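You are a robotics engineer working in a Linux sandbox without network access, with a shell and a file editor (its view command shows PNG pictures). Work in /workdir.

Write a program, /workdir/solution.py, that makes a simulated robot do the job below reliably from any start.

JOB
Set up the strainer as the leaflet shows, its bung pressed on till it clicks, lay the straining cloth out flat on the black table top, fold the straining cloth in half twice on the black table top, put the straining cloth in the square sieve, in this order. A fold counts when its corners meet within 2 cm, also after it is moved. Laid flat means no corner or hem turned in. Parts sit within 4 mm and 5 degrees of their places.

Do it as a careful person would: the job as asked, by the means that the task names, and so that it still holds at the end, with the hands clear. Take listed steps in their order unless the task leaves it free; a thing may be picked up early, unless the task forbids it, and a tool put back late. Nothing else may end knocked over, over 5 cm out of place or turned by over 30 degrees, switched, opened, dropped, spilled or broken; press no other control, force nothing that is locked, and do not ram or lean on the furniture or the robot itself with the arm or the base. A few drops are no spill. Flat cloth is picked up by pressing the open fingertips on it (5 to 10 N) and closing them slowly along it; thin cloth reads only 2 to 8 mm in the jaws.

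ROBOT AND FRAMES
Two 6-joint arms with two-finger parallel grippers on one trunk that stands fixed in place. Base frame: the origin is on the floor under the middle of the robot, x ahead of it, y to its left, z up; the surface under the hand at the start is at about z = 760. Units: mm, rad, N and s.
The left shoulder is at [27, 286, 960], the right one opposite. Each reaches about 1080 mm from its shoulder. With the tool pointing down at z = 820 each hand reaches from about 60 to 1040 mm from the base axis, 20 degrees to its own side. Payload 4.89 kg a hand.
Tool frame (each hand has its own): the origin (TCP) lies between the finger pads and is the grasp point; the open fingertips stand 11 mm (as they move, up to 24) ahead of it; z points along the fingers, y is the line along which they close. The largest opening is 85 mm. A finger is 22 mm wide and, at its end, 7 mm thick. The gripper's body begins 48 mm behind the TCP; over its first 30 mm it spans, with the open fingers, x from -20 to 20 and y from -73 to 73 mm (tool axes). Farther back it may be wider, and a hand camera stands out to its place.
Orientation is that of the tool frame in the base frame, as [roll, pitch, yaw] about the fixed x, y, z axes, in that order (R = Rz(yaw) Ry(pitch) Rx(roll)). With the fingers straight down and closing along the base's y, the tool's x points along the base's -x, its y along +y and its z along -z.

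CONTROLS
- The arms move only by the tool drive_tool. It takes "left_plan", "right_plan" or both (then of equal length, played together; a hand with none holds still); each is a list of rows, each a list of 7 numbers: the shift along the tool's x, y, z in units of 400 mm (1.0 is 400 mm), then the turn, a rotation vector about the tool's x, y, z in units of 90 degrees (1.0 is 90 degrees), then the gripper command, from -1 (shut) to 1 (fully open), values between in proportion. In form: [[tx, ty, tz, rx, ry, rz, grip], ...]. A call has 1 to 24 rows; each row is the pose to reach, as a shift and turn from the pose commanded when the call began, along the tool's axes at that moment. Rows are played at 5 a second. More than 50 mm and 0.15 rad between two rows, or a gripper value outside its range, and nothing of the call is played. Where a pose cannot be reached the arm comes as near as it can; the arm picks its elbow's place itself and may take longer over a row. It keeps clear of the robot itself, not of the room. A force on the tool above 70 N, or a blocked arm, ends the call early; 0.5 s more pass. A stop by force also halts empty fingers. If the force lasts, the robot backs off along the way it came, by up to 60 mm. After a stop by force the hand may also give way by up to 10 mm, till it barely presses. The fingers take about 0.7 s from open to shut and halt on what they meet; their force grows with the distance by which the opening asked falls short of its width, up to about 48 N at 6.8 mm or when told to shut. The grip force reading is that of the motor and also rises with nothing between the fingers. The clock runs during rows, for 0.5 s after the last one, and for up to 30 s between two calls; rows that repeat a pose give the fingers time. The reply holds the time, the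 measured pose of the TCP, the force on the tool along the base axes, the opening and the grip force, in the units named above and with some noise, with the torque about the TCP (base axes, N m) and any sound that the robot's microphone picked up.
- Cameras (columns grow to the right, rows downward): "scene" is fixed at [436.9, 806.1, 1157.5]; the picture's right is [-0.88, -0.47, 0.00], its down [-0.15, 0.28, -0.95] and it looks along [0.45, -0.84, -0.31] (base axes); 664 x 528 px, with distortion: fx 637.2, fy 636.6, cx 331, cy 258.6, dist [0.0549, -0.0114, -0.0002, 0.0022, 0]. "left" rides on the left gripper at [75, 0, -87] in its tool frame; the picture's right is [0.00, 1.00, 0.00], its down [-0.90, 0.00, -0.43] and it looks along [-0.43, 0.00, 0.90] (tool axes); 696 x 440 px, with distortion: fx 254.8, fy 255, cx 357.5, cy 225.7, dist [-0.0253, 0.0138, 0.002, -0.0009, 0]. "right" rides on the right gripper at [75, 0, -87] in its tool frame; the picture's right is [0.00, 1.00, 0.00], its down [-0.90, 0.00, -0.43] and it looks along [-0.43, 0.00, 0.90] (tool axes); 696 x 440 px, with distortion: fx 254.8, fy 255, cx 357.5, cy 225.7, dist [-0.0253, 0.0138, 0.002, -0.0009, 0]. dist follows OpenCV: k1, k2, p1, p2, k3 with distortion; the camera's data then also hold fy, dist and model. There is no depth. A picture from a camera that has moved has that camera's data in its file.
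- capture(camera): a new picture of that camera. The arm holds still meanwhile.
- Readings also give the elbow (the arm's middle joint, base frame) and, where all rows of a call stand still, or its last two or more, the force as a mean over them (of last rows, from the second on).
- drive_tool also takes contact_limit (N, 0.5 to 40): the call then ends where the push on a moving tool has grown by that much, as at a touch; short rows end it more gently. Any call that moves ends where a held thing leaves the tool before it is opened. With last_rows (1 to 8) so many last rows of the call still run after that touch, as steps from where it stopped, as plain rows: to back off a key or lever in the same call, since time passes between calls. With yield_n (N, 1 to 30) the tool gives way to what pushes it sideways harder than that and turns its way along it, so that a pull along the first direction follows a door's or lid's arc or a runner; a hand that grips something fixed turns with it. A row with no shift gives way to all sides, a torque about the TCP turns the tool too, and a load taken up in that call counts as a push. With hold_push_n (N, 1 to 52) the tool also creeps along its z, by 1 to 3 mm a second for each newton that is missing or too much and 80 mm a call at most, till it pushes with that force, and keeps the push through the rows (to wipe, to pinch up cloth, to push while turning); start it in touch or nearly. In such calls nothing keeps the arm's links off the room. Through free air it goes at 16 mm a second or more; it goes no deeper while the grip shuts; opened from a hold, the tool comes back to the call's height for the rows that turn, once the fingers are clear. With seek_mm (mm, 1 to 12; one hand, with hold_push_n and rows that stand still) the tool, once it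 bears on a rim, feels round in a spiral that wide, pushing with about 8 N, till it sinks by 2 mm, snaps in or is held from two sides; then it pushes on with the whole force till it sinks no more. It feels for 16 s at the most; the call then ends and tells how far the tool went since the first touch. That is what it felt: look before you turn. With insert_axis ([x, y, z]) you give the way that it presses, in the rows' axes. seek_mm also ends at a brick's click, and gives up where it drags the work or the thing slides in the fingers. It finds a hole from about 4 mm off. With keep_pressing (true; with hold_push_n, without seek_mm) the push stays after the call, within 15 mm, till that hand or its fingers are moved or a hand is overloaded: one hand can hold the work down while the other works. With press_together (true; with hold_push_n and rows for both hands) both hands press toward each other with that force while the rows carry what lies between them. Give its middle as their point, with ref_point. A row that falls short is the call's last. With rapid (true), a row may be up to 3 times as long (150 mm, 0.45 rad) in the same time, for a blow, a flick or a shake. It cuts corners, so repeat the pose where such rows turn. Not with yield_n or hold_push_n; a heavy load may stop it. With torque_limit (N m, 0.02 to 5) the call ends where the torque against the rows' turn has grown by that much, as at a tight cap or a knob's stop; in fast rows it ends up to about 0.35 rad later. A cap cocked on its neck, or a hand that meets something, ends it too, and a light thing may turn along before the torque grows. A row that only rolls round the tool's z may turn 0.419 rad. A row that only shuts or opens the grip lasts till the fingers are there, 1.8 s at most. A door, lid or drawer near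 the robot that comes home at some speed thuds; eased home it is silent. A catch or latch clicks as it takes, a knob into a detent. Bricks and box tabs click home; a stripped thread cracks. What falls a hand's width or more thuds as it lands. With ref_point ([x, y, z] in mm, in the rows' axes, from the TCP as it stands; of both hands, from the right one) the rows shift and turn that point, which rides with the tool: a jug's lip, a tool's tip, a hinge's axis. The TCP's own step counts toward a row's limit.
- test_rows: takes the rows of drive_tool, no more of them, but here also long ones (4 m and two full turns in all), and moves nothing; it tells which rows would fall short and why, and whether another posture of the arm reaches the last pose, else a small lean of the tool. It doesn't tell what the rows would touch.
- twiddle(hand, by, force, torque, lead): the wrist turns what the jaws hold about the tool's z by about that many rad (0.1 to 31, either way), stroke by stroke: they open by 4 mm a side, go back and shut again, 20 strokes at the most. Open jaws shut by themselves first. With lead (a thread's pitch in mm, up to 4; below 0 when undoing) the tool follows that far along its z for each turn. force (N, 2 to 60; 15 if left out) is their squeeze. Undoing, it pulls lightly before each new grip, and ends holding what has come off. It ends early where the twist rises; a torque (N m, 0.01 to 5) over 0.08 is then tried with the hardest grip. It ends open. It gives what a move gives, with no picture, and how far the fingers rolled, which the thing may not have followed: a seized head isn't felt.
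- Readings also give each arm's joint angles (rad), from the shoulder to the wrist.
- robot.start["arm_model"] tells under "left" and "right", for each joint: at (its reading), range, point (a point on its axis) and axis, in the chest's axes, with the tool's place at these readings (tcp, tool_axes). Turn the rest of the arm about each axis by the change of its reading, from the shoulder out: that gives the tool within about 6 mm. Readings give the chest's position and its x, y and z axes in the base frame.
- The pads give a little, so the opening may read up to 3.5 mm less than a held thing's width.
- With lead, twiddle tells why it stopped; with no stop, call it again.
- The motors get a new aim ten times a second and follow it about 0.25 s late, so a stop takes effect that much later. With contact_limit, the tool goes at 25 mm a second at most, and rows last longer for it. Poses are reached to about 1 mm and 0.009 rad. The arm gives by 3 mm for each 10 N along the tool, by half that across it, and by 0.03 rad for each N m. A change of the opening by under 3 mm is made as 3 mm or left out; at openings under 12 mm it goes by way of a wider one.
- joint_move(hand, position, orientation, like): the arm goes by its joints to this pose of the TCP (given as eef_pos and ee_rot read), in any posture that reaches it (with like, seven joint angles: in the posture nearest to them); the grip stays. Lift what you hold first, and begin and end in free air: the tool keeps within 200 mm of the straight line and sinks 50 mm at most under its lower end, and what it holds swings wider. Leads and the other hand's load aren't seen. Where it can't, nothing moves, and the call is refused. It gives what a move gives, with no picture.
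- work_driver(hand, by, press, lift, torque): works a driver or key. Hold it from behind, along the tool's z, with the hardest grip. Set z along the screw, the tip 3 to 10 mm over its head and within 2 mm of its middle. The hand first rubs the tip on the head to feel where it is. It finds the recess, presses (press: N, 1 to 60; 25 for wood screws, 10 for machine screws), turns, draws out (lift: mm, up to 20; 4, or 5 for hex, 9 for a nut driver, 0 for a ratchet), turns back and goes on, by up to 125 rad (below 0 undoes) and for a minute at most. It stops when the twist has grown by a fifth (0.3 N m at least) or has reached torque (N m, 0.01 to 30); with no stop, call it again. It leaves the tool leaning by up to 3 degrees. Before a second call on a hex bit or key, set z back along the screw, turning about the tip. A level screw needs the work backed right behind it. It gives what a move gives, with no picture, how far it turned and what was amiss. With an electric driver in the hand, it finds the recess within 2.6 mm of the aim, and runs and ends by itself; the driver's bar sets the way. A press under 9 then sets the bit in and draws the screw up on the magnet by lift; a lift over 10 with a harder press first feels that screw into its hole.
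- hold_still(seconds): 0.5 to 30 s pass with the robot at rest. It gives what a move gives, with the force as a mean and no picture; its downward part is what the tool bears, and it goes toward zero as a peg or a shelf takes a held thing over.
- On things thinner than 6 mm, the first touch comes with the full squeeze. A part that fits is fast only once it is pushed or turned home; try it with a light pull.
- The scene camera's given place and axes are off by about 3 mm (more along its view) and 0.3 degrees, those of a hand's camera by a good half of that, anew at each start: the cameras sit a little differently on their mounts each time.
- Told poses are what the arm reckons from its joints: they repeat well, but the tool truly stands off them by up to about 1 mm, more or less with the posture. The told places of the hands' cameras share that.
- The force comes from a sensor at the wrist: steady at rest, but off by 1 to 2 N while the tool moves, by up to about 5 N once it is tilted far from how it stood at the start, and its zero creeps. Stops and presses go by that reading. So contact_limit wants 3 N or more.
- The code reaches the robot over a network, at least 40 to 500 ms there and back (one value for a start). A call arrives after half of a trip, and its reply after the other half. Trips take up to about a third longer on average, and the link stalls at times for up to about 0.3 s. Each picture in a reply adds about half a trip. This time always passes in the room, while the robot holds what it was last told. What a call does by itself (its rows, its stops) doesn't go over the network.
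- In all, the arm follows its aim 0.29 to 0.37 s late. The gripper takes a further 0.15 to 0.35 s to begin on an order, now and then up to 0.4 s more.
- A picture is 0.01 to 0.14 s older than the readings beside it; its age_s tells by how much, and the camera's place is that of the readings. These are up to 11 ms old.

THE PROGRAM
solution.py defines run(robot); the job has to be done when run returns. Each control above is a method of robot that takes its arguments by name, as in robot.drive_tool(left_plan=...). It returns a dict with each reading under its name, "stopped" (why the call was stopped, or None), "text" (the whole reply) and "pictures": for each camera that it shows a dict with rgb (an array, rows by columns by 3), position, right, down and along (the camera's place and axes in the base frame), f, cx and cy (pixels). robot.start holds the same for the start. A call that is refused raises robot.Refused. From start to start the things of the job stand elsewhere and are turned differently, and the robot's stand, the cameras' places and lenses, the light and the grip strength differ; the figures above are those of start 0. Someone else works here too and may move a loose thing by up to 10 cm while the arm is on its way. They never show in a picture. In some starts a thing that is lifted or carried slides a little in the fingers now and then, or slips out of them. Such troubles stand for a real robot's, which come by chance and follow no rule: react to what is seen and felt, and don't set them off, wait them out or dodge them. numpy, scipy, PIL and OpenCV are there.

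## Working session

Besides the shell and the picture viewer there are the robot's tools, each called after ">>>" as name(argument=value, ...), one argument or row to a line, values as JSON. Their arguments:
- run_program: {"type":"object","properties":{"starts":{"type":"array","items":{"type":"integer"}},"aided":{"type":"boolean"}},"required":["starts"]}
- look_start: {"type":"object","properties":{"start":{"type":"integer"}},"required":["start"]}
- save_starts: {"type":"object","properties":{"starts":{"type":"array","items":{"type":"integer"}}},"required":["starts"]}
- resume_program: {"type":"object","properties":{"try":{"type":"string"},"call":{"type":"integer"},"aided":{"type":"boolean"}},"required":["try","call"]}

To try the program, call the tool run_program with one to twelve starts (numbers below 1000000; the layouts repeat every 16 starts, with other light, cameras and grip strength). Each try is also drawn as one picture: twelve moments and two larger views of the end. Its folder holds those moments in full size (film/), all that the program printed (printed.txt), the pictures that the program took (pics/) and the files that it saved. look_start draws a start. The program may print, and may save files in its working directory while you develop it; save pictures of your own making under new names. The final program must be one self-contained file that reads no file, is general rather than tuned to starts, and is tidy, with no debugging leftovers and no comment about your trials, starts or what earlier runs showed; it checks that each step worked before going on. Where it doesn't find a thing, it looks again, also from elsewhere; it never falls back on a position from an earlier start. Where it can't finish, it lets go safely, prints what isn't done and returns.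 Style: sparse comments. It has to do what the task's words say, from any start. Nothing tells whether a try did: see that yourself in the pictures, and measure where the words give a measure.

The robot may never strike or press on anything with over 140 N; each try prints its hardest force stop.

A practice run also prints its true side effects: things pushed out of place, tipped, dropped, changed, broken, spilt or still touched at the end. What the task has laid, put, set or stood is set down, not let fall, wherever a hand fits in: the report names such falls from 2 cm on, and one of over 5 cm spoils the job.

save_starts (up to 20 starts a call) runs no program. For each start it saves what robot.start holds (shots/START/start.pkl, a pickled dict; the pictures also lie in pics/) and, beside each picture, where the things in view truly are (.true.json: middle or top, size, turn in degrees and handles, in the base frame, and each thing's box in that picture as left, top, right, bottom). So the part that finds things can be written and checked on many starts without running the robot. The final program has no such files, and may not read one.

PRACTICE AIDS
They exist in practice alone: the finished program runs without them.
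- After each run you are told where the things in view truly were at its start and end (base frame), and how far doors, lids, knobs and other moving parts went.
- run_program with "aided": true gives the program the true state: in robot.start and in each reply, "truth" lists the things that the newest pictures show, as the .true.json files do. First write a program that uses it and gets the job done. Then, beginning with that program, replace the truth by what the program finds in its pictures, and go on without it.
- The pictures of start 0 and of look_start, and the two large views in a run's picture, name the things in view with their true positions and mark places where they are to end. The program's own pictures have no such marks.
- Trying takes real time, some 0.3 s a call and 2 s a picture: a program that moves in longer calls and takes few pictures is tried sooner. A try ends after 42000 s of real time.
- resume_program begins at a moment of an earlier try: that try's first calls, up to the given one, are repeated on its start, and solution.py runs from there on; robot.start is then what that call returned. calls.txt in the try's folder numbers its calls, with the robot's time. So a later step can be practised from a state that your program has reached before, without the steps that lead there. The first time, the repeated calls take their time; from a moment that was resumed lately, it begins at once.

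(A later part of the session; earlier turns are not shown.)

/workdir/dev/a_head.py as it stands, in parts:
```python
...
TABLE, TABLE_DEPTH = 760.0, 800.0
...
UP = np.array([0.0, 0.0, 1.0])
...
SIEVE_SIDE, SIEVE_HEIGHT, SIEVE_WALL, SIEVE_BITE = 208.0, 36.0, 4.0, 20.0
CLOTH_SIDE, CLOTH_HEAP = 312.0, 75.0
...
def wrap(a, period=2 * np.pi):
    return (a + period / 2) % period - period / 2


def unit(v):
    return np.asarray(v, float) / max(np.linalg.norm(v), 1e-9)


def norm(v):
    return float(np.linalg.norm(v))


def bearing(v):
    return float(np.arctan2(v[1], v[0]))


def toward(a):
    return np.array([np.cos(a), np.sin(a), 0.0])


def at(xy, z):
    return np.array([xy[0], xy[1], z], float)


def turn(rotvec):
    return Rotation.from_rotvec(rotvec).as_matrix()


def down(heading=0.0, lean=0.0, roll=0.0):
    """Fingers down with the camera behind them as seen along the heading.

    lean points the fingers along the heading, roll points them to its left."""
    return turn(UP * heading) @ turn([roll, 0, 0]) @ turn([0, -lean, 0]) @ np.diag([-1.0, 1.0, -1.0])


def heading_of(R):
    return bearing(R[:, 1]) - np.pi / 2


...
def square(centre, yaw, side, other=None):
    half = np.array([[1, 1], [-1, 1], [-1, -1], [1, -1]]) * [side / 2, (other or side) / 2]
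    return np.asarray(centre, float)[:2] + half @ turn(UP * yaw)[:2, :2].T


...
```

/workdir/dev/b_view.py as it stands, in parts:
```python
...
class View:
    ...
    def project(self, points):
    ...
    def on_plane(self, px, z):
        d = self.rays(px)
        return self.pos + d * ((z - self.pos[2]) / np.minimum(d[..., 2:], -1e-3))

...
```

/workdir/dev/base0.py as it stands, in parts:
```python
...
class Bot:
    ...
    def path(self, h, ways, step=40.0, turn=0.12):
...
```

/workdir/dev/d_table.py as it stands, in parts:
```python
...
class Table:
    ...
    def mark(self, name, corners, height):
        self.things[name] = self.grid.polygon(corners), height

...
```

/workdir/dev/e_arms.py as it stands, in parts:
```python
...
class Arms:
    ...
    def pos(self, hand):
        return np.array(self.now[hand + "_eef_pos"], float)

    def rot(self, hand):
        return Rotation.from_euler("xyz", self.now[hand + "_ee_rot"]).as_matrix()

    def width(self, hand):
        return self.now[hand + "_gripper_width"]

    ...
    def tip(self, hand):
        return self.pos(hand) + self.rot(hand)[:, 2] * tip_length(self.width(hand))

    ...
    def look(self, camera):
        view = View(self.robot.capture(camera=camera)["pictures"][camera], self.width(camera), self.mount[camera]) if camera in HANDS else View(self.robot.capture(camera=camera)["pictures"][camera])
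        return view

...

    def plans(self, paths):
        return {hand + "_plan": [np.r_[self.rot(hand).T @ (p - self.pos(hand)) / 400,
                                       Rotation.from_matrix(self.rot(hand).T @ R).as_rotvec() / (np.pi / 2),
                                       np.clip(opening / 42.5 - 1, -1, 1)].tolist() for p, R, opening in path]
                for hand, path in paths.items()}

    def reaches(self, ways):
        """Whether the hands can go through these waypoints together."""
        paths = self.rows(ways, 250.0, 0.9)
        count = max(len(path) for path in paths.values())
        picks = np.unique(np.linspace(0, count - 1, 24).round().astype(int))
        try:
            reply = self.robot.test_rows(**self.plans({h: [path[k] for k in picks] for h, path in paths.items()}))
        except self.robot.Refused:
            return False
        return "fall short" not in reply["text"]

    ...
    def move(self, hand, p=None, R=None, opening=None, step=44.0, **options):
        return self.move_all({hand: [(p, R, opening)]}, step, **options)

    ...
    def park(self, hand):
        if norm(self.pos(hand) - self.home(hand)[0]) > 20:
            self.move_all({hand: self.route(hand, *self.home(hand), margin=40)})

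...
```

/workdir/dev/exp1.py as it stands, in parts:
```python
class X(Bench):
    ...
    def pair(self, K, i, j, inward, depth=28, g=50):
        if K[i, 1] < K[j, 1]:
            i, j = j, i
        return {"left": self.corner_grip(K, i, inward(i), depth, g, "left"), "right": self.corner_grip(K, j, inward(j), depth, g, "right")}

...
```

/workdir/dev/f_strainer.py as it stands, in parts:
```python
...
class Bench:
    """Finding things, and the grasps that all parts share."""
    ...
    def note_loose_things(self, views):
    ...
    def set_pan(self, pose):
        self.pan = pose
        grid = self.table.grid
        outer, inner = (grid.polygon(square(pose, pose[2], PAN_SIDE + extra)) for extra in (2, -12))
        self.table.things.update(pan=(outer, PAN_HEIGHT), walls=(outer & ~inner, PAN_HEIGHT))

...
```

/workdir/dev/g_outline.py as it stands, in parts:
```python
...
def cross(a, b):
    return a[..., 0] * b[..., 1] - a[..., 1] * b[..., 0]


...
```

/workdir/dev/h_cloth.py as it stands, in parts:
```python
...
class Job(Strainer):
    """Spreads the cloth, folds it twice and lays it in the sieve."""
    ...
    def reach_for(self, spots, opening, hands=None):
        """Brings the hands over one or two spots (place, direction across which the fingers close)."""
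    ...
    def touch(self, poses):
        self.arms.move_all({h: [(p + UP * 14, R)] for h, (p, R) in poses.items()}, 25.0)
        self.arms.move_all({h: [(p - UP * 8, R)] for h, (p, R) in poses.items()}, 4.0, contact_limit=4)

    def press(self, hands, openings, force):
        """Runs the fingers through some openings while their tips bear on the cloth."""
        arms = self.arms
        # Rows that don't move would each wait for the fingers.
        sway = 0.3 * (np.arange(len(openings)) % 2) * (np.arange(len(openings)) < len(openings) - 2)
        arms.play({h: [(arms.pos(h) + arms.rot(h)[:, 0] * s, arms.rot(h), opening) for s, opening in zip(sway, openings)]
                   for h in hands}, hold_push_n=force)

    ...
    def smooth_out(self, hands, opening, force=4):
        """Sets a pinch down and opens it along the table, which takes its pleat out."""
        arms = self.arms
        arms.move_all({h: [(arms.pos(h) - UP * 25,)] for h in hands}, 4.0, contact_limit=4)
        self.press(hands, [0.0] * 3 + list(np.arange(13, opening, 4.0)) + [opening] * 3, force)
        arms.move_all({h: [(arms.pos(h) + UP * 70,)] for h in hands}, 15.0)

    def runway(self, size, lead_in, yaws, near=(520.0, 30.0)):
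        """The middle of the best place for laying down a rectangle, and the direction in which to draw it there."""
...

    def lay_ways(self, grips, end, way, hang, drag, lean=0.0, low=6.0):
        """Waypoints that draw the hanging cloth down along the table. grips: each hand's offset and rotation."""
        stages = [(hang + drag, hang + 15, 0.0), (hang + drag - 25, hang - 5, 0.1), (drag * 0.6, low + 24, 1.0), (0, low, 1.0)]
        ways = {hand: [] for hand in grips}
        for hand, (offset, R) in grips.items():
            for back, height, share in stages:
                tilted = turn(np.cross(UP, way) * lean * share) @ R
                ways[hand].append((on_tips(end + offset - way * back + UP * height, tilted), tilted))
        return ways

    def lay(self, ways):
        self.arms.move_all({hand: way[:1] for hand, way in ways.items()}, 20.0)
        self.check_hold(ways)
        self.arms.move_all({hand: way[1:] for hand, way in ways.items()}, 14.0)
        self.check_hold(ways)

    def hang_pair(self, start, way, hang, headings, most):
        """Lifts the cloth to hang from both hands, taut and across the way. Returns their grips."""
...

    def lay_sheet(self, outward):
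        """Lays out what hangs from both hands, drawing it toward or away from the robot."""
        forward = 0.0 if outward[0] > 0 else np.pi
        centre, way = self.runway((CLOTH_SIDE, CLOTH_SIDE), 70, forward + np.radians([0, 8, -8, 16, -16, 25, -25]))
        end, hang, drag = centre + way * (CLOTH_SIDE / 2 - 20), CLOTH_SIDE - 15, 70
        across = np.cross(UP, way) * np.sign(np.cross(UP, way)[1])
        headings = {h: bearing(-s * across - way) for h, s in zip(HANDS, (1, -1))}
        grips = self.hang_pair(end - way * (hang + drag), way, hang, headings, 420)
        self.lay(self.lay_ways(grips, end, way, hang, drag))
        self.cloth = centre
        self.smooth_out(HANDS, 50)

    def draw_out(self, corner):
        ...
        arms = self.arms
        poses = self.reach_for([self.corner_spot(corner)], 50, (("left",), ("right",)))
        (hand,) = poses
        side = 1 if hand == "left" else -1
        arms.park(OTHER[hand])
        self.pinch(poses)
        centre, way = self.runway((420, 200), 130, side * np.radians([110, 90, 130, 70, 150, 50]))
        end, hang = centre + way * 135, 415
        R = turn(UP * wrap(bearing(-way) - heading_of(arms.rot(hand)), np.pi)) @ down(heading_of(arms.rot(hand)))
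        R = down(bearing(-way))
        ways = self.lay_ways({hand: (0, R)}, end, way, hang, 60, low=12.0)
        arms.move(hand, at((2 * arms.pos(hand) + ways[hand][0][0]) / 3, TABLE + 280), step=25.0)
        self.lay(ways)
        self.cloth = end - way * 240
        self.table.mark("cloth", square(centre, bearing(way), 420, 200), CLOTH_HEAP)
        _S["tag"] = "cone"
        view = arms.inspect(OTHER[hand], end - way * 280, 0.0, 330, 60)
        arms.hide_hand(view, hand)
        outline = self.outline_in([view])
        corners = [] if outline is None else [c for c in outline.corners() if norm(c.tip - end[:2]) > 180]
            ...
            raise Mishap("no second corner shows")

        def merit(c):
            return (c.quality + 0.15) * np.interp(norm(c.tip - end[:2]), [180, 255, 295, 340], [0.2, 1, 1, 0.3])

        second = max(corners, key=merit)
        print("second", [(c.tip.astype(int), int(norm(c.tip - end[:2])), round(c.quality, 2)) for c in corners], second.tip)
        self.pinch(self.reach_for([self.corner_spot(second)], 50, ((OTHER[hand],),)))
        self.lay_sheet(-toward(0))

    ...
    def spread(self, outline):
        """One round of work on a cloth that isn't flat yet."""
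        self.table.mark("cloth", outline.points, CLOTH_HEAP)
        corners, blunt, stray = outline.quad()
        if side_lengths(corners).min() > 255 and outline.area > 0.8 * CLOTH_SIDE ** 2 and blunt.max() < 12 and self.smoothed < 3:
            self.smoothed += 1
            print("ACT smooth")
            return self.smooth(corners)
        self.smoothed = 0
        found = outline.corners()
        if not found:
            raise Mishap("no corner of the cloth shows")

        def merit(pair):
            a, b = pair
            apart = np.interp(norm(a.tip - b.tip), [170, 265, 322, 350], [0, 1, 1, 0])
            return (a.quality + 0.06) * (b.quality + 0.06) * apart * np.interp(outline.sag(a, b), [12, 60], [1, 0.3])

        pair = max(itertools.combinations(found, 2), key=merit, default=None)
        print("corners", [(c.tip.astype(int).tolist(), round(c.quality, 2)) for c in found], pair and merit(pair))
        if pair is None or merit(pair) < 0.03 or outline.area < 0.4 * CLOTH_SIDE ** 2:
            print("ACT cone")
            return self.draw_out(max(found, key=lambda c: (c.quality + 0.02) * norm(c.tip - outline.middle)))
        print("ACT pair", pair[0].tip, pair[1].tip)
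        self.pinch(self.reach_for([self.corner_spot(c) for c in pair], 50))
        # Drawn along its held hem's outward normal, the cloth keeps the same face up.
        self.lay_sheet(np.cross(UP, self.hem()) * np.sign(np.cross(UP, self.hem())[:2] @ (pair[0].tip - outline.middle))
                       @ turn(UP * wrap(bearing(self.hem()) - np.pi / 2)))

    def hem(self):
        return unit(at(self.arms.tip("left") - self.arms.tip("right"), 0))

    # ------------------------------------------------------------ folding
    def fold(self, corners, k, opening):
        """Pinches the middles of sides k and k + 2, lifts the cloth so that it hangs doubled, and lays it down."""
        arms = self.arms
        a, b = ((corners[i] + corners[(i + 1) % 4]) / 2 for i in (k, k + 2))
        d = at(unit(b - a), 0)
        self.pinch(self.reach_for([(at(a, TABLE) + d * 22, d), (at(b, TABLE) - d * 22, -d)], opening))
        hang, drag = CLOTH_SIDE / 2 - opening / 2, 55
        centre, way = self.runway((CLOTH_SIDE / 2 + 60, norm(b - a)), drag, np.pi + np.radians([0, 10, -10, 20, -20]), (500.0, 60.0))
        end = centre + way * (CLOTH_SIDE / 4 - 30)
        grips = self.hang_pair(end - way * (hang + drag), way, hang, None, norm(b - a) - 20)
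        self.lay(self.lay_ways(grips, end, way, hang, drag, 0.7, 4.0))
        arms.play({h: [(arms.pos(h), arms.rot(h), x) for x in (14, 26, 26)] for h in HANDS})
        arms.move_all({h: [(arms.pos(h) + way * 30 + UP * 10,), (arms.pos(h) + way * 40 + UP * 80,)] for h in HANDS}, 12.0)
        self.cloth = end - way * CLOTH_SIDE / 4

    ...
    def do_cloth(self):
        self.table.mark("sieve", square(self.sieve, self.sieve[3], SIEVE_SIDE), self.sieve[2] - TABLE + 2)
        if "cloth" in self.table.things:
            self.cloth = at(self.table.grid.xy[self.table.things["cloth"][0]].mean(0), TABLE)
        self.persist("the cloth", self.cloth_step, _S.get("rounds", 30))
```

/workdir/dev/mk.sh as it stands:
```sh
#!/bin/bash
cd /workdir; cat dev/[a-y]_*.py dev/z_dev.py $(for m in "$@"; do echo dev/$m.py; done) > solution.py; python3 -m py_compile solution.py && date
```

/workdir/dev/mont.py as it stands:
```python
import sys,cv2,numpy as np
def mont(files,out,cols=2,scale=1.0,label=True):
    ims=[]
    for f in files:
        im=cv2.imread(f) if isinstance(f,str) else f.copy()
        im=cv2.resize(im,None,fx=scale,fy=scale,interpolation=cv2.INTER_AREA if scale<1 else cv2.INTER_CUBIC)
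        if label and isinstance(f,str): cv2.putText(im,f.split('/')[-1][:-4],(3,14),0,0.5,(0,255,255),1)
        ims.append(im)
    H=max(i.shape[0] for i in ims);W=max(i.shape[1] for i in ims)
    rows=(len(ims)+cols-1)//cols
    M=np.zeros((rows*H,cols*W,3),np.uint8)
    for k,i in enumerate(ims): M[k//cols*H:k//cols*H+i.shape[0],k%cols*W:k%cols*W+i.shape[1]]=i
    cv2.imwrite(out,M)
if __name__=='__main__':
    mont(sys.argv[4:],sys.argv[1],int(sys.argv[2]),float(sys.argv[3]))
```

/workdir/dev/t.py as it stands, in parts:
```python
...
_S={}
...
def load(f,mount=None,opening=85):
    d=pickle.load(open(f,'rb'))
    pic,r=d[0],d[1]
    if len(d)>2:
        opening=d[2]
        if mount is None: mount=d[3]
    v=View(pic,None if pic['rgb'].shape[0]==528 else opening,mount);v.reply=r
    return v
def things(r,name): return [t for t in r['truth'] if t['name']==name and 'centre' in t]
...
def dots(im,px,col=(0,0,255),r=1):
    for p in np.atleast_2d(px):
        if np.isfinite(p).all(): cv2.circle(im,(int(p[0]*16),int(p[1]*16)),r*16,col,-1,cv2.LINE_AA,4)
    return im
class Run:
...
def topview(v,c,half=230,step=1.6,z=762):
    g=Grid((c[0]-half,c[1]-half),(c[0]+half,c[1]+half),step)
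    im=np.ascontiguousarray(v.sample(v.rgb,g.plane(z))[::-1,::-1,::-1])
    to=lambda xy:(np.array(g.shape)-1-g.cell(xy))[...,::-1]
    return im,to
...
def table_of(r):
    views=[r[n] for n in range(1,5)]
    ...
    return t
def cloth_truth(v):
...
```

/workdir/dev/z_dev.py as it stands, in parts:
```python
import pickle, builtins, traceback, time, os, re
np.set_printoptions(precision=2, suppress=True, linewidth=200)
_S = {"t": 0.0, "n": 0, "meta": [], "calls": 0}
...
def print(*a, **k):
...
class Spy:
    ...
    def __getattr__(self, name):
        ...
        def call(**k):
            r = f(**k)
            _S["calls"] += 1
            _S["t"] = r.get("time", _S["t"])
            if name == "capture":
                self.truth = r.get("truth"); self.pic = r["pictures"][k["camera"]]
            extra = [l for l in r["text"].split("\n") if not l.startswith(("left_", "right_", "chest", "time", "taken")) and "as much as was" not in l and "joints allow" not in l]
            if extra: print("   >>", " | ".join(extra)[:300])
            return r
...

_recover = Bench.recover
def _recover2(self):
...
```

```bash
cd /workdir && python3 - <<'E'
p='/workdir/dev/h_cloth.py';s=open(p).read()
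def rep(a,b):
    global s
    assert s.count(a)==1,(s.count(a),a)
    s=s.replace(a,b)
rep('''    def lay_ways(self, grips, end, way, hang, drag, lean=0.0, low=6.0):
        """Waypoints that draw the hanging cloth down along the table. grips: each hand's offset and rotation."""
        stages = [(hang + drag, hang + 15, 0.0), (hang + drag - 25, hang - 5, 0.1), (drag * 0.6, low + 24, 1.0), (0, low, 1.0)]
        ways = {hand: [] for hand in grips}
        for hand, (offset, R) in grips.items():
            for back, height, share in stages:
                tilted = turn(np.cross(UP, way) * lean * share) @ R
''','''    def lay_ways(self, grips, end, way, hang, drag, leans, low=6.0):
        """Waypoints that draw the hanging cloth down along the table.

        grips: each hand's offset and rotation; leans: how far the fingers point back at first and at last."""
        stages = [(hang + drag, hang + 15), (hang + drag - 25, hang - 5), (drag * 0.6, low + 24), (0, low)]
        ways = {hand: [] for hand in grips}
        for hand, (offset, R) in grips.items():
            for (back, height), lean in zip(stages, np.repeat(leans, 2)):
                tilted = turn(np.cross(UP, way) * lean) @ R
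''')
rep('''    def lay_sheet(self, outward):
        """Lays out what hangs from both hands, drawing it toward or away from the robot."""
        forward = 0.0 if outward[0] > 0 else np.pi
        centre, way = self.runway((CLOTH_SIDE, CLOTH_SIDE), 70, forward + np.radians([0, 8, -8, 16, -16, 25, -25]))
''','''    def lay_sheet(self, inward):
        """Lays out what both hands have pinched, drawing it toward the robot or away from it."""
        centre, way = self.runway((CLOTH_SIDE, CLOTH_SIDE), 70, np.pi * inward + np.radians([0, 8, -8, 16, -16, 25, -25]))
''')
rep('''        grips = self.hang_pair(end - way * (hang + drag), way, hang, headings, 420)
        self.lay(self.lay_ways(grips, end, way, hang, drag))
''','''        grips = self.hang_pair(centre, way, hang, headings, 420)
        hang += np.clip(215 - 2 * norm(grips["left"][0]), 0, 80)
        self.lay(self.lay_ways(grips, end, way, hang, drag, (0.45 * inward, 0)))
''')
rep('''        R = turn(UP * wrap(bearing(-way) - heading_of(arms.rot(hand)), np.pi)) @ down(heading_of(arms.rot(hand)))
        R = down(bearing(-way))
        ways = self.lay_ways({hand: (0, R)}, end, way, hang, 60, low=12.0)
''','''        ways = self.lay_ways({hand: (0, down(bearing(-way)))}, end, way, hang, 60, (0.8, 0), 12.0)
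''')
rep('self.lay_sheet(-toward(0))','self.lay_sheet(True)')
rep('''        self.lay_sheet(np.cross(UP, self.hem()) * np.sign(np.cross(UP, self.hem())[:2] @ (pair[0].tip - outline.middle))
                       @ turn(UP * wrap(bearing(self.hem()) - np.pi / 2)))

    def hem(self):
        return unit(at(self.arms.tip("left") - self.arms.tip("right"), 0))
''','''        self.lay_sheet(cross(self.arms.tip("left") - self.arms.tip("right"), pair[0].tip - outline.points.mean(0)) > 0)
''')
rep('''self.hang_pair(end - way * (hang + drag), way, hang, None, norm(b - a) - 20)
        self.lay(self.lay_ways(grips, end, way, hang, drag, 0.7, 4.0))''','''self.hang_pair(end - way * (hang + drag), way, hang, None, norm(b - a) - 20)
        self.lay(self.lay_ways(grips, end, way, hang, drag, (0, 0.7), 4.0))''')
open(p,'w').write(s)
E
cat > dev/st.py <<'E'
import sys,base64,zlib,os
exec(open('/workdir/dev/t.py').read())
d='/workdir/runs/'+sys.argv[1]
if os.path.exists(d+'/state.pkl'): st=pickle.load(open(d+'/state.pkl','rb'))
else:
    r=Run(d);t=table_of(r);b=Bench.__new__(Bench);b.table=t
    tr={x['name']:x for m in r.meta for x in (m['truth'] or []) if 'centre' in x}
    yaw=lambda x:np.radians([v for k,v in x.items() if 'turn' in k or 'yaw' in k][0])
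    pan=np.r_[tr['straining pan']['centre'][:2],yaw(tr['straining pan'])];b.set_pan(pan)
    b.note_loose_things([r[n] for n in range(1,5)])
    sv=np.r_[tr['square sieve']['centre'][:2],844.5,pan[2],0,0]
    st=dict(table=t.__dict__|{'grid':None},pan=pan,sieve=sv,mount={m['cam']:m['mount'] for m in r.meta})
st['table']['leaflet']=st['table']['leaflet'].round()
open('/workdir/dev/stdata.py','w').write('''
def resumed(robot):
    import zlib, base64
    st = pickle.loads(zlib.decompress(base64.b64decode(%r)))
    job = Job(robot)
    job.table.__dict__.update(st["table"] | {"grid": job.table.grid})
    job.pan, job.sieve, job.arms.mount = st["pan"], st["sieve"], st["mount"]
    job.table.mark("sieve", square(job.sieve, job.sieve[3], SIEVE_SIDE), job.sieve[2] - TABLE + 2)
    pickle.dump(st, open("state.pkl", "wb"))
    _S["cloth"] = True
    return job
''' % base64.b64encode(zlib.compress(pickle.dumps(st))))
E
cat > dev/m9.py <<'E'

def main(robot):
    job = resumed(robot)
    _S["rounds"] = 6; _S["cap"] = 2
    job.do_cloth()
E
python3 dev/st.py 033_start9 && dev/mk.sh stdata m9
```

```text
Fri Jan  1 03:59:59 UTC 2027
```

>>> resume_program(
  try="033_start9",
  call=178,
  aided=true,
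)

```text
start 9: the program ran to its end; ended at 858 s after 194 calls; force stops 0; side effects: none; picture: runs/038_start9/film.png
truly, at the start (base frame, mm): straining pan middle [709.0, 381.0, 790.0], turned 85.0 degrees; support bar middle [436.0, -344.0, 781.0], turned -92.0 degrees; support bar middle [481.0, -345.0, 781.0], turned -92.0 degrees; support bar middle [527.0, -347.0, 781.0], turned -92.0 degrees; square sieve middle [721.0, -437.0, 786.0], turned -57.0 degrees; drain bung middle [530.0, 333.0, 772.0], turned -34.0 degrees; straining cloth middle [670.0, -17.0, 781.0], its own corners [[660.0, -47.0, 767.0], [764.0, -8.0, 774.0], [735.0, 29.0, 761.0], [525.0, -21.0, 761.0]], 28% lying open; black table top top [625.0, 50.0, 760.0], turned 0.0 degrees; square sieve top [721.0, -437.0, 772.0], turned -57.0 degrees; sieve board middle [603.0, -349.0, 768.0], turned -92.0 degrees; aluminium guide bar middle [650.0, 580.0, 769.0], turned -2.0 degrees; strainer leaflet middle [916.0, -45.0, 893.0], turned -89.0 degrees
truly, at the end (base frame, mm): straining pan middle [709.0, 381.0, 790.0], turned 85.0 degrees; support bar middle [779.0, 376.0, 803.0], turned -95.0 degrees; support bar middle [709.0, 381.0, 803.0], turned -95.0 degrees; support bar middle [640.0, 385.0, 803.0], turned -95.0 degrees; square sieve middle [709.0, 380.0, 827.0], turned -95.0 degrees; straining cloth middle [475.0, 55.0, 771.0], its own corners [[530.0, -23.0, 761.0], [481.0, 192.0, 765.0], [450.0, 135.0, 788.0], [491.0, -108.0, 786.0]], 32% lying open; black table top top [625.0, 50.0, 760.0], turned 0.0 degrees; square sieve top [709.0, 380.0, 813.0], turned 85.0 degrees; sieve board middle [603.0, -349.0, 768.0], turned -92.0 degrees; strainer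 leaflet middle [916.0, -45.0, 893.0], turned -89.0 degrees
<run_path>.GiveUp: no success with the cloth
```

```bash
cd /workdir && cat runs/038_start9/log.txt | cut -c1-260
```

```text
[2 334s p1]    truth [[660, -47, 767], [764, -8, 774], [735, 29, 761], [525, -21, 761]] 830.0 0.28 [111  48 215 137]
[3 334s p2]    truth [[660, -47, 767], [764, -8, 774], [735, 29, 761], [525, -21, 761]] 830.0 0.28 [111  48 215 137]
[3 334s p2] quad [[522.0, -23.0], [679.0, -104.0], [765.0, -8.0], [634.0, 83.0]] [176. 129. 160. 154.] [3. 7. 1. 3.] 34.8 0.284 0.0
[3 334s p2] corners [([523, -21], np.float64(0.87)), ([654, -90], np.float64(0.02)), ([694, -100], np.float64(0.01)), ([740, -71], np.float64(0.05)), ([764, -16], np.float64(0.02)), ([752, 5], np.float64(0.0)), ([730, 30], np.float64(0.0)), ([713, 71], np.floa
[3 334s p2] ACT cone
[5 338s p2]    >> every row is in reach
[10 351s p2] pinched [('right', 1.6)]
[16 372s p3]    truth [[425, 142, 766], [494, 283, 761], [464, 85, 761], [463, -114, 790]] 798.0 0.46 [157 200 201 259]
[16 372s p3] second [(array([571, 207]), 321, np.float64(0.07)), (array([491, 282]), 379, np.float64(0.86))] [491.32 282.98]
[17 372s p3]    >> every row is in reach
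[22 388s p3] pinched [('left', 1.9)]
[24 397s p3] span 414.37785887302135
[32 420s p4]    truth [[568, 13, 761], [369, 227, 785], [555, 19, 761], [362, -193, 773]] 786.0 0.45 [293 280 286 291]
[33 420s p5]    truth [[568, 13, 761], [369, 227, 785], [555, 19, 761], [362, -193, 773]] 786.0 0.45 [293 280 286 291]
[33 420s p5] quad [[353.0, -202.0], [358.0, -198.0], [275.0, 318.0], [357.0, 240.0]] [  7. 522. 113. 442.] [  8.   1. 124.  11.] 237.8 0.454 0.0
[33 420s p5] corners [([360, -196], np.float64(0.0)), ([566, 12], np.float64(0.78)), ([362, 234], np.float64(0.01))] 0.057544441254471265
[33 420s p5] ACT pair [567.   12.7] [362.28 234.39]
[34 420s p5]    >> right hand would fall short: row 5, 6, 7 (row 5: joint 6 at its end (1 is at the shoulder); short by 7.0 mm and 0.541 rad; another posture of the arm reaches the last pose)
[35 420s p5]    >> right hand would fall short: row 5, 6, 7 (row 5: joint 6 at its end (1 is at the shoulder); short by 7.0 mm and 0.541 rad; another posture of the arm reaches the last pose)
[36 420s p5]    >> right hand would fall short: row 5, 6, 7 (row 5: joint 6 at its end (1 is at the shoulder); short by 8.0 mm and 0.559 rad; another posture of the arm reaches the last pose)
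[37 420s p5]    >> right hand would fall short: row 5, 6, 7 (row 5: joint 6 at its end (1 is at the shoulder); short by 7.0 mm and 0.524 rad; another posture of the arm reaches the last pose)
[38 420s p5]    >> right hand would fall short: row 5, 6, 7 (row 5: joint 6 at its end (1 is at the shoulder); short by 7.0 mm and 0.541 rad; another posture of the arm reaches the last pose)
[39 420s p5]    >> right hand would fall short: row 5, 6, 7 (row 5: joint 6 at its end (1 is at the shoulder); short by 8.0 mm and 0.559 rad; another posture of the arm reaches the last pose)
[40 420s p5]    >> right hand would fall short: row 5, 6, 7 (row 5: joint 6 at its end (1 is at the shoulder); short by 7.0 mm and 0.559 rad; another posture of the arm reaches the last pose)
[41 420s p5]    >> right hand would fall short: row 5, 6, 7 (row 5: joint 6 at its end (1 is at the shoulder); short by 7.0 mm and 0.524 rad; another posture of the arm reaches the last pose)
[42 420s p5]    >> right hand would fall short: row 5, 6, 7 (row 5: joint 6 at its end (1 is at the shoulder); short by 8.0 mm and 0.559 rad; another posture of the arm reaches the last pose)
[43 420s p5]    >> right hand would fall short: row 5, 6, 7 (row 5: joint 6 at its end (1 is at the shoulder); short by 7.0 mm and 0.524 rad; another posture of the arm reaches the last pose)
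[44 420s p5]    >> right hand would fall short: row 5, 6, 7 (row 5: joint 6 at its end (1 is at the shoulder); short by 7.0 mm and 0.524 rad; another posture of the arm reaches the last pose)
[45 420s p5]    >> right hand would fall short: row 5, 6, 7 (row 5: joint 6 at its end (1 is at the shoulder); short by 7.0 mm and 0.541 rad; another posture of the arm reaches the last pose)
[46 420s p5]    >> right hand would fall short: row 5, 6, 7 (row 5: joint 6 at its end (1 is at the shoulder); short by 7.0 mm and 0.559 rad; another posture of the arm reaches the last pose)
[47 420s p5]    >> right hand would fall short: row 5, 6, 7 (row 5: joint 6 at its end (1 is at the shoulder); short by 7.0 mm and 0.559 rad; another posture of the arm reaches the last pose)
[48 420s p5]    >> right hand would fall short: row 5, 6, 7 (row 5: joint 6 at its end (1 is at the shoulder); short by 7.0 mm and 0.524 rad; another posture of the arm reaches the last pose)
[49 420s p5]    >> right hand would fall short: row 5, 6, 7 (row 5: joint 6 at its end (1 is at the shoulder); short by 8.0 mm and 0.559 rad; another posture of the arm reaches the last pose)
[50 420s p5]    >> right hand would fall short: row 5, 6, 7 (row 5: joint 6 at its end (1 is at the shoulder); short by 7.0 mm and 0.524 rad; another posture of the arm reaches the last pose)
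[51 420s p5]    >> right hand would fall short: row 5, 6, 7 (row 5: joint 6 at its end (1 is at the shoulder); short by 7.0 mm and 0.524 rad; another posture of the arm reaches the last pose)
[52 420s p5]    >> right hand would fall short: row 5, 6, 7 (row 5: joint 6 at its end (1 is at the shoulder); short by 7.0 mm and 0.559 rad; another posture of the arm reaches the last pose)
[53 420s p5]    >> right hand would fall short: row 5, 6, 7 (row 5: joint 6 at its end (1 is at the shoulder); short by 7.0 mm and 0.524 rad; another posture of the arm reaches the last pose)
[54 420s p5]    >> right hand would fall short: row 5, 6, 7 (row 5: joint 6 at its end (1 is at the shoulder); short by 7.0 mm and 0.541 rad; another posture of the arm reaches the last pose)
[55 420s p5]    >> every row is in reach
[60 465s p5] pinched [('right', 3.1), ('left', 1.6)]
[62 473s p5] span 251.26251087943865
[70 497s p6]    truth [[676, -114, 761], [659, 178, 780], [672, -99, 768], [386, -121, 775]] 791.0 0.44 [293 277 286 290]
[71 497s p7]    truth [[676, -114, 761], [659, 178, 780], [672, -99, 768], [386, -121, 775]] 791.0 0.44 [293 277 286 290]
[71 497s p7] quad [[384.0, -125.0], [679.0, -117.0], [660.0, 181.0], [656.0, 181.0]] [295. 298.   4. 410.] [3. 6. 1. 1.] 10.2 0.44 0.0
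[71 497s p7] corners [([678, -117], np.float64(0.04)), ([668, 179], np.float64(0.0)), ([382, -121], np.float64(0.0))] 0.0065189655205462665
[71 497s p7] ACT cone
[73 501s p7]    >> every row is in reach
[78 517s p7] pinched [('right', 2.8)]
[84 539s p8]    truth [[463, -104, 769], [547, 160, 768], [463, -109, 781], [460, 58, 761]] 805.0 0.21 [277 282 168 162]
[84 539s p8] second [(array([550, 158]), 268, np.float64(0.0))] [550.28 158.76]
[85 539s p8]    >> every row is in reach
[90 554s p8] pinched [('left', 1.9)]
[93 563s p8] span 225.76474665991108
[101 585s p9]    truth [[352, -81, 772], [385, 180, 761], [361, -86, 762], [558, -48, 770]] 800.0 0.25 [263 267 200 208]
[102 585s p10]    truth [[352, -81, 772], [385, 180, 761], [361, -86, 762], [558, -48, 770]] 800.0 0.25 [263 267 200 208]
[102 585s p10] quad [[351.0, -92.0], [552.0, -47.0], [385.0, 254.0], [350.0, 97.0]] [206. 345. 161. 189.] [ 3.  1. 77.  1.] 69.7 0.234 0.0
[102 585s p10] corners [([354, -100], np.float64(0.0)), ([555, -45], np.float64(0.01)), ([383, 177], np.float64(0.0)), ([348, 96], np.float64(0.04)), ([346, -50], np.float64(0.0))] 0.003110306660058983
[102 585s p10] ACT cone
[104 589s p10]    >> every row is in reach
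[109 608s p10] pinched [('left', 3.1)]
[115 630s p11]    truth [[470, 19, 763], [535, 179, 761], [499, 25, 764], [586, -19, 771]] 798.0 0.3 [172 158  97 122]
[115 630s p11] second [(array([585, -18]), 232, np.float64(0.81))] [585.47 -18.37]
[116 630s p11]    >> every row is in reach
[121 655s p11] pinched [('right', 1.9)]
[123 665s p11] span 262.58343014488946
[131 687s p12]    truth [[301, -13, 766], [439, 225, 761], [301, -10, 767], [386, -128, 761]] 797.0 0.31 [275 272 145 143]
[132 687s p13]    truth [[301, -13, 766], [439, 225, 761], [301, -10, 767], [386, -128, 761]] 797.0 0.31 [275 272 145 143]
[134 690s p14]    truth [[301, -13, 766], [439, 225, 761], [301, -10, 767], [386, -128, 761]] 797.0 0.31 [275 272 145 143]
[135 690s p15]    truth [[301, -13, 766], [439, 225, 761], [301, -10, 767], [386, -128, 761]] 797.0 0.31 [275 272 145 143]
[135 690s p15] quad [[257.0, 1.0], [406.0, -139.0], [458.0, 232.0], [428.0, 228.0]] [204. 374.  30. 284.] [ 3. 23. 21.  6.] 39.0 0.306 0.0
[135 690s p15] corners [([258, 0], np.float64(0.42)), ([384, -126], np.float64(0.24)), ([426, -80], np.float64(0.04)), ([440, 226], np.float64(0.04))] 0.04185396716042876
[135 690s p15] ACT cone
[137 694s p15]    >> every row is in reach
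[142 707s p15] pinched [('right', 1.9)]
[148 729s p16]    truth [[476, 91, 761], [511, 262, 779], [419, 61, 761], [462, -104, 796]] 801.0 0.32 [175 221 174 198]
[148 729s p16] second [(array([519, 265]), 365, np.float64(0.02))] [519.55 265.88]
[149 729s p16]    >> every row is in reach
[154 744s p16] pinched [('left', 1.9)]
[156 754s p16] span 384.34074419480686
[164 776s p17]    truth [[500, 37, 761], [400, 207, 774], [461, 6, 761], [368, -190, 774]] 796.0 0.31 [197 210 217 262]
[165 776s p18]    truth [[500, 37, 761], [400, 207, 774], [461, 6, 761], [368, -190, 774]] 796.0 0.31 [197 210 217 262]
[165 776s p18] quad [[355.0, -202.0], [396.0, -178.0], [400.0, 229.0], [398.0, 208.0]] [ 47. 407.  22. 412.] [14.  1. 20.  0.] 99.6 0.312 0.0
[165 776s p18] corners [([365, -193], np.float64(0.4)), ([415, -170], np.float64(0.25)), ([499, 37], np.float64(0.69)), ([402, 207], np.float64(0.0)), ([340, 124], np.float64(0.01))] 0.2524443241632114
[165 776s p18] ACT cone
[167 780s p18]    >> every row is in reach
[172 794s p18] pinched [('right', 8.1)]
[178 817s p19]    truth [[470, 131, 761], [418, 284, 766], [456, 163, 769], [467, -107, 795]] 795.0 0.47 [161 126 271 240]
[178 817s p19] second [(array([557, 168]), 279, np.float64(0.35)), (array([418, 288]), 385, np.float64(0.49)), (array([332, 179]), 303, np.float64(0.08))] [557.43 168.08]
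[179 817s p19]    >> every row is in reach
[185 836s p19] pinched [('left', 2.5)]
[186 841s p19]    >> left hand out of reach, approached as far as the arm can: row 17 (row 17: joint 6 at its end (1 is at the shoulder); short by 16.0 mm and 0.087 rad)
[186 841s p19] the cloth: the left hand can't get there
[194 858s p19] Traceback (most recent call last):
  File "solution.py", line 2106, in run
    main(Spy(robot))
    ~~~~^^^^^^^^^^^^
  File "solution.py", line 2126, in main
    job.do_cloth()
    ~~~~~~~~~~~~^^
  File "solution.py", line 2048, in do_cloth
    self.persist("the cloth", self.cloth_step, _S.get("rounds", 30))
    ~~~~~~~~~~~~^^^^^^^^^^^^^^^^^^^^^^^^^^^^^^^^^^^^^^^^^^^^^^^^^^^^
  File "solution.py", line 1091, in persist
    raise GiveUp(f"no success with {what}")
<run_path>.GiveUp: no success with the cloth
```

```bash
cd /workdir && cat >> dev/t.py <<'E'
def story(d,out='/workdir/tmp/a.png',cols=6,step=2.2,first=1,half=250,ret=False):
    r=Run(d);ims=[];last=None
    for n,m in enumerate(r.meta):
        if n+1<first or not m.get('tag'): continue
        v=r[n+1];t=cloth_truth(v)
        if t is None: continue
        im,to=topview(v,t['centre'],half,step)
        for i,k in enumerate(t['own_corners']):
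            p=to(v.on_plane(v.project(np.array(k)),762));dots(im,p,(0,0,255),2);cv2.putText(im,str(i),(int(p[0])+3,int(p[1])-3),0,.45,(255,0,0),1)
        cv2.putText(im,f"{d.split('start')[-1]} {m['tag']} p{n+1} {t['lies_open']}",(3,14),0,.45,(0,255,255),1);ims.append(im)
    if ret: return ims
    mont(ims,out,cols,1)
E
dev/py <<'E'
story('038_start9')
E
```

```text
(no output)
```

View /workdir/tmp/a.png

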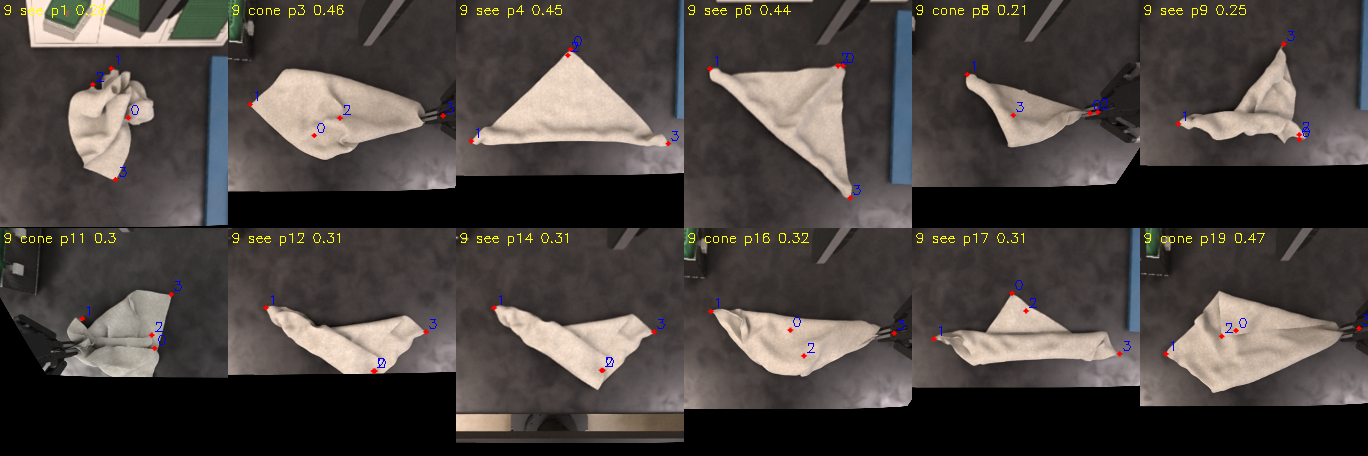

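```bash
cd /workdir && python3 - <<'E'
p='/workdir/dev/e_arms.py';s=open(p).read()
old=s[s.index('    def plans(self, paths):'):s.index('    def reaches(self, ways):')]
s=s.replace(old,'''    def plans(self, paths):
        plans = {}
        for hand, path in paths.items():
            p0, R0, rotvec, rows = self.pos(hand), self.rot(hand), np.zeros(3), []
            for p, R, opening in path:
                short = Rotation.from_matrix(R0.T @ R).as_rotvec()
                rotvec = min((short, short - 2 * np.pi * unit(short)), key=lambda v, last=rotvec: norm(v - last))
                rows.append(np.r_[R0.T @ (p - p0) / 400, rotvec / (np.pi / 2), np.clip(opening / 42.5 - 1, -1, 1)].tolist())
            plans[hand + "_plan"] = rows
        return plans

''')
open(p,'w').write(s)
p='/workdir/dev/z_dev.py';s=open(p).read()
s=s.replace('''and "joints allow" not in l]''','''and "joints allow" not in l and "every row" not in l]''').replace('''join(extra)[:300]''','''join(extra)[:130 if name == "test_rows" else 300]''')
s=s.replace('''_recover = Bench.recover''','''def peek(job, tag=None):
    _S["tag"] = tag
    v = job.arms.look("scene")
    t = [t for t in v.truth or [] if t["name"] == "straining cloth"]
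    return np.array(t[0]["own_corners"]) if t else None

_recover = Bench.recover''')
s=s.replace('np.set_printoptions(precision=2, suppress=True, linewidth=200)','np.set_printoptions(precision=2, suppress=True, linewidth=200, legacy="1.25")')
open(p,'w').write(s)
E
cat > dev/m10.py <<'E'

def main(robot):
    job = resumed(robot); a = job.arms
    job.table.things.pop("cloth", None)
    a.park("right")
    for g, depth, rot, push in ((24, 26, 0, 7), (30, 26, 0, 7), (20, 24, 0, 7), (26, 26, 1.57, 7), (26, 26, 0.78, 7), (30, 30, 0, 2), (26, 14, 0, 7), (36, 26, 0, 3)):
        K = peek(job)
        tip = max((K[0], K[2]), key=lambda k: k[0])
        inward = unit(((K[1] + K[3]) / 2 - tip) * [1, 1, 0])
        poses = job.reach_for([(at(tip + inward * depth, TABLE), turn(UP * rot) @ inward)], g, (("left",),))
        job.touch(poses)
        job.press(poses, [g] * 4 + list(np.arange(g - 4, 12.5, -4)) + [0.0] * 5, push)
        a.move("left", a.pos("left") + UP * 45 + inward * 8, step=15.0)
        print("TRIAL", g, depth, rot, push, a.width("left"), peek(job)[[0, 2], 2] - TABLE)
        a.move("left", a.pos("left") - UP * 35 - inward * 8, step=15.0)
        job.smooth_out(["left"], g + 4)
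E
cp runs/038_start9/state.pkl /tmp/s.pkl; python3 dev/st.py 038_start9 && dev/mk.sh stdata m10
```

```text
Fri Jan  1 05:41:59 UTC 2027
```

>>> resume_program(
  try="038_start9",
  call=211,
  aided=true,
)

```text
start 9: the program ran to its end; ended at 636 s after 98 calls; force stops 0; side effects: none; picture: runs/039_start9/film.png
truly, at the start (base frame, mm): straining pan middle [709.0, 381.0, 790.0], turned 85.0 degrees; support bar middle [436.0, -344.0, 781.0], turned -92.0 degrees; support bar middle [481.0, -345.0, 781.0], turned -92.0 degrees; support bar middle [527.0, -347.0, 781.0], turned -92.0 degrees; square sieve middle [721.0, -437.0, 786.0], turned -57.0 degrees; drain bung middle [530.0, 333.0, 772.0], turned -34.0 degrees; straining cloth middle [670.0, -17.0, 781.0], its own corners [[660.0, -47.0, 767.0], [764.0, -8.0, 774.0], [735.0, 29.0, 761.0], [525.0, -21.0, 761.0]], 28% lying open; black table top top [625.0, 50.0, 760.0], turned 0.0 degrees; square sieve top [721.0, -437.0, 772.0], turned -57.0 degrees; sieve board middle [603.0, -349.0, 768.0], turned -92.0 degrees; aluminium guide bar middle [650.0, 580.0, 769.0], turned -2.0 degrees; strainer leaflet middle [916.0, -45.0, 893.0], turned -89.0 degrees
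truly, at the end (base frame, mm): straining pan middle [709.0, 381.0, 790.0], turned 85.0 degrees; support bar middle [779.0, 376.0, 803.0], turned -95.0 degrees; support bar middle [709.0, 381.0, 803.0], turned -95.0 degrees; support bar middle [640.0, 385.0, 803.0], turned -95.0 degrees; square sieve middle [709.0, 380.0, 827.0], turned -95.0 degrees; straining cloth middle [451.0, 25.0, 765.0], its own corners [[597.0, 28.0, 772.0], [390.0, 231.0, 761.0], [557.0, 53.0, 761.0], [418.0, -186.0, 770.0]], 45% lying open; black table top top [625.0, 50.0, 760.0], turned 0.0 degrees; square sieve top [709.0, 380.0, 813.0], turned 85.0 degrees; sieve board middle [603.0, -349.0, 768.0], turned -92.0 degrees; strainer leaflet middle [916.0, -45.0, 893.0], turned -89.0 degrees
```

```bash
cd /workdir && cat runs/039_start9/log.txt | cut -c1-160
```

```text
[2 423s p1]    truth [[568, 13, 761], [369, 227, 785], [555, 19, 761], [362, -193, 773]] 786.0 0.45 [293 280 286 291]
[10 439s p2]    truth [[560, 13, 816], [390, 230, 776], [548, 13, 802], [388, -191, 770]] 816.0 0.41 [278 269 261 270]
[10 439s p2] TRIAL 24 26 0 7 2.5 [56. 42.]
[15 448s p3]    truth [[571, 19, 772], [383, 230, 782], [558, 24, 761], [386, -191, 773]] 784.0 0.43 [282 271 275 279]
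[22 468s p4]    truth [[563, 24, 820], [396, 230, 771], [550, 19, 808], [406, -188, 771]] 823.0 0.4 [269 263 254 268]
[22 468s p4] TRIAL 30 26 0 7 3.7 [60. 48.]
[27 477s p5]    truth [[573, 26, 778], [394, 230, 774], [559, 27, 764], [405, -188, 772]] 785.0 0.42 [271 261 264 272]
[34 492s p6]    truth [[569, 26, 814], [395, 230, 772], [551, 25, 806], [410, -187, 771]] 820.0 0.4 [271 259 257 269]
[34 492s p6] TRIAL 20 24 0 7 2.5 [54. 46.]
[39 500s p7]    truth [[577, 22, 769], [394, 230, 773], [560, 27, 766], [409, -187, 772]] 786.0 0.42 [277 262 261 268]
[46 513s p8]    truth [[584, 24, 767], [385, 232, 776], [568, 31, 762], [411, -187, 772]] 784.0 0.44 [288 272 268 272]
[46 513s p8] TRIAL 26 26 1.57 7 0.0 [7. 2.]
[51 522s p9]    truth [[582, 25, 764], [386, 232, 775], [563, 31, 762], [412, -187, 772]] 784.0 0.43 [285 268 265 271]
[58 534s p10]    truth [[589, 17, 763], [388, 232, 767], [574, 23, 763], [406, -188, 774]] 784.0 0.45 [294 279 269 275]
[58 534s p10] TRIAL 26 26 0.78 7 0.0 [3. 3.]
[63 542s p11]    truth [[588, 26, 763], [388, 232, 767], [568, 31, 763], [406, -189, 774]] 784.0 0.45 [287 269 273 281]
[70 568s p12]    truth [[580, 25, 817], [392, 230, 761], [557, 29, 795], [419, -186, 772]] 824.0 0.41 [283 262 256 269]
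[70 568s p12] TRIAL 30 30 0 2 1.9 [57. 35.]
[75 577s p13]    truth [[590, 31, 773], [390, 231, 762], [561, 52, 764], [417, -186, 774]] 785.0 0.44 [283 247 278 277]
[82 593s p14]    truth [[583, 31, 814], [390, 231, 762], [567, 38, 771], [417, -186, 774]] 818.0 0.43 [282 262 269 276]
[82 593s p14] TRIAL 26 14 0 7 1.6 [54. 11.]
[87 601s p15]    truth [[593, 30, 769], [390, 231, 762], [563, 48, 763], [417, -186, 774]] 785.0 0.44 [285 251 276 278]
[94 628s p16]    truth [[585, 30, 816], [392, 231, 761], [550, 30, 794], [418, -186, 769]] 825.0 0.41 [284 257 254 277]
[94 628s p16] TRIAL 36 26 0 3 1.9 [56. 34.]
```

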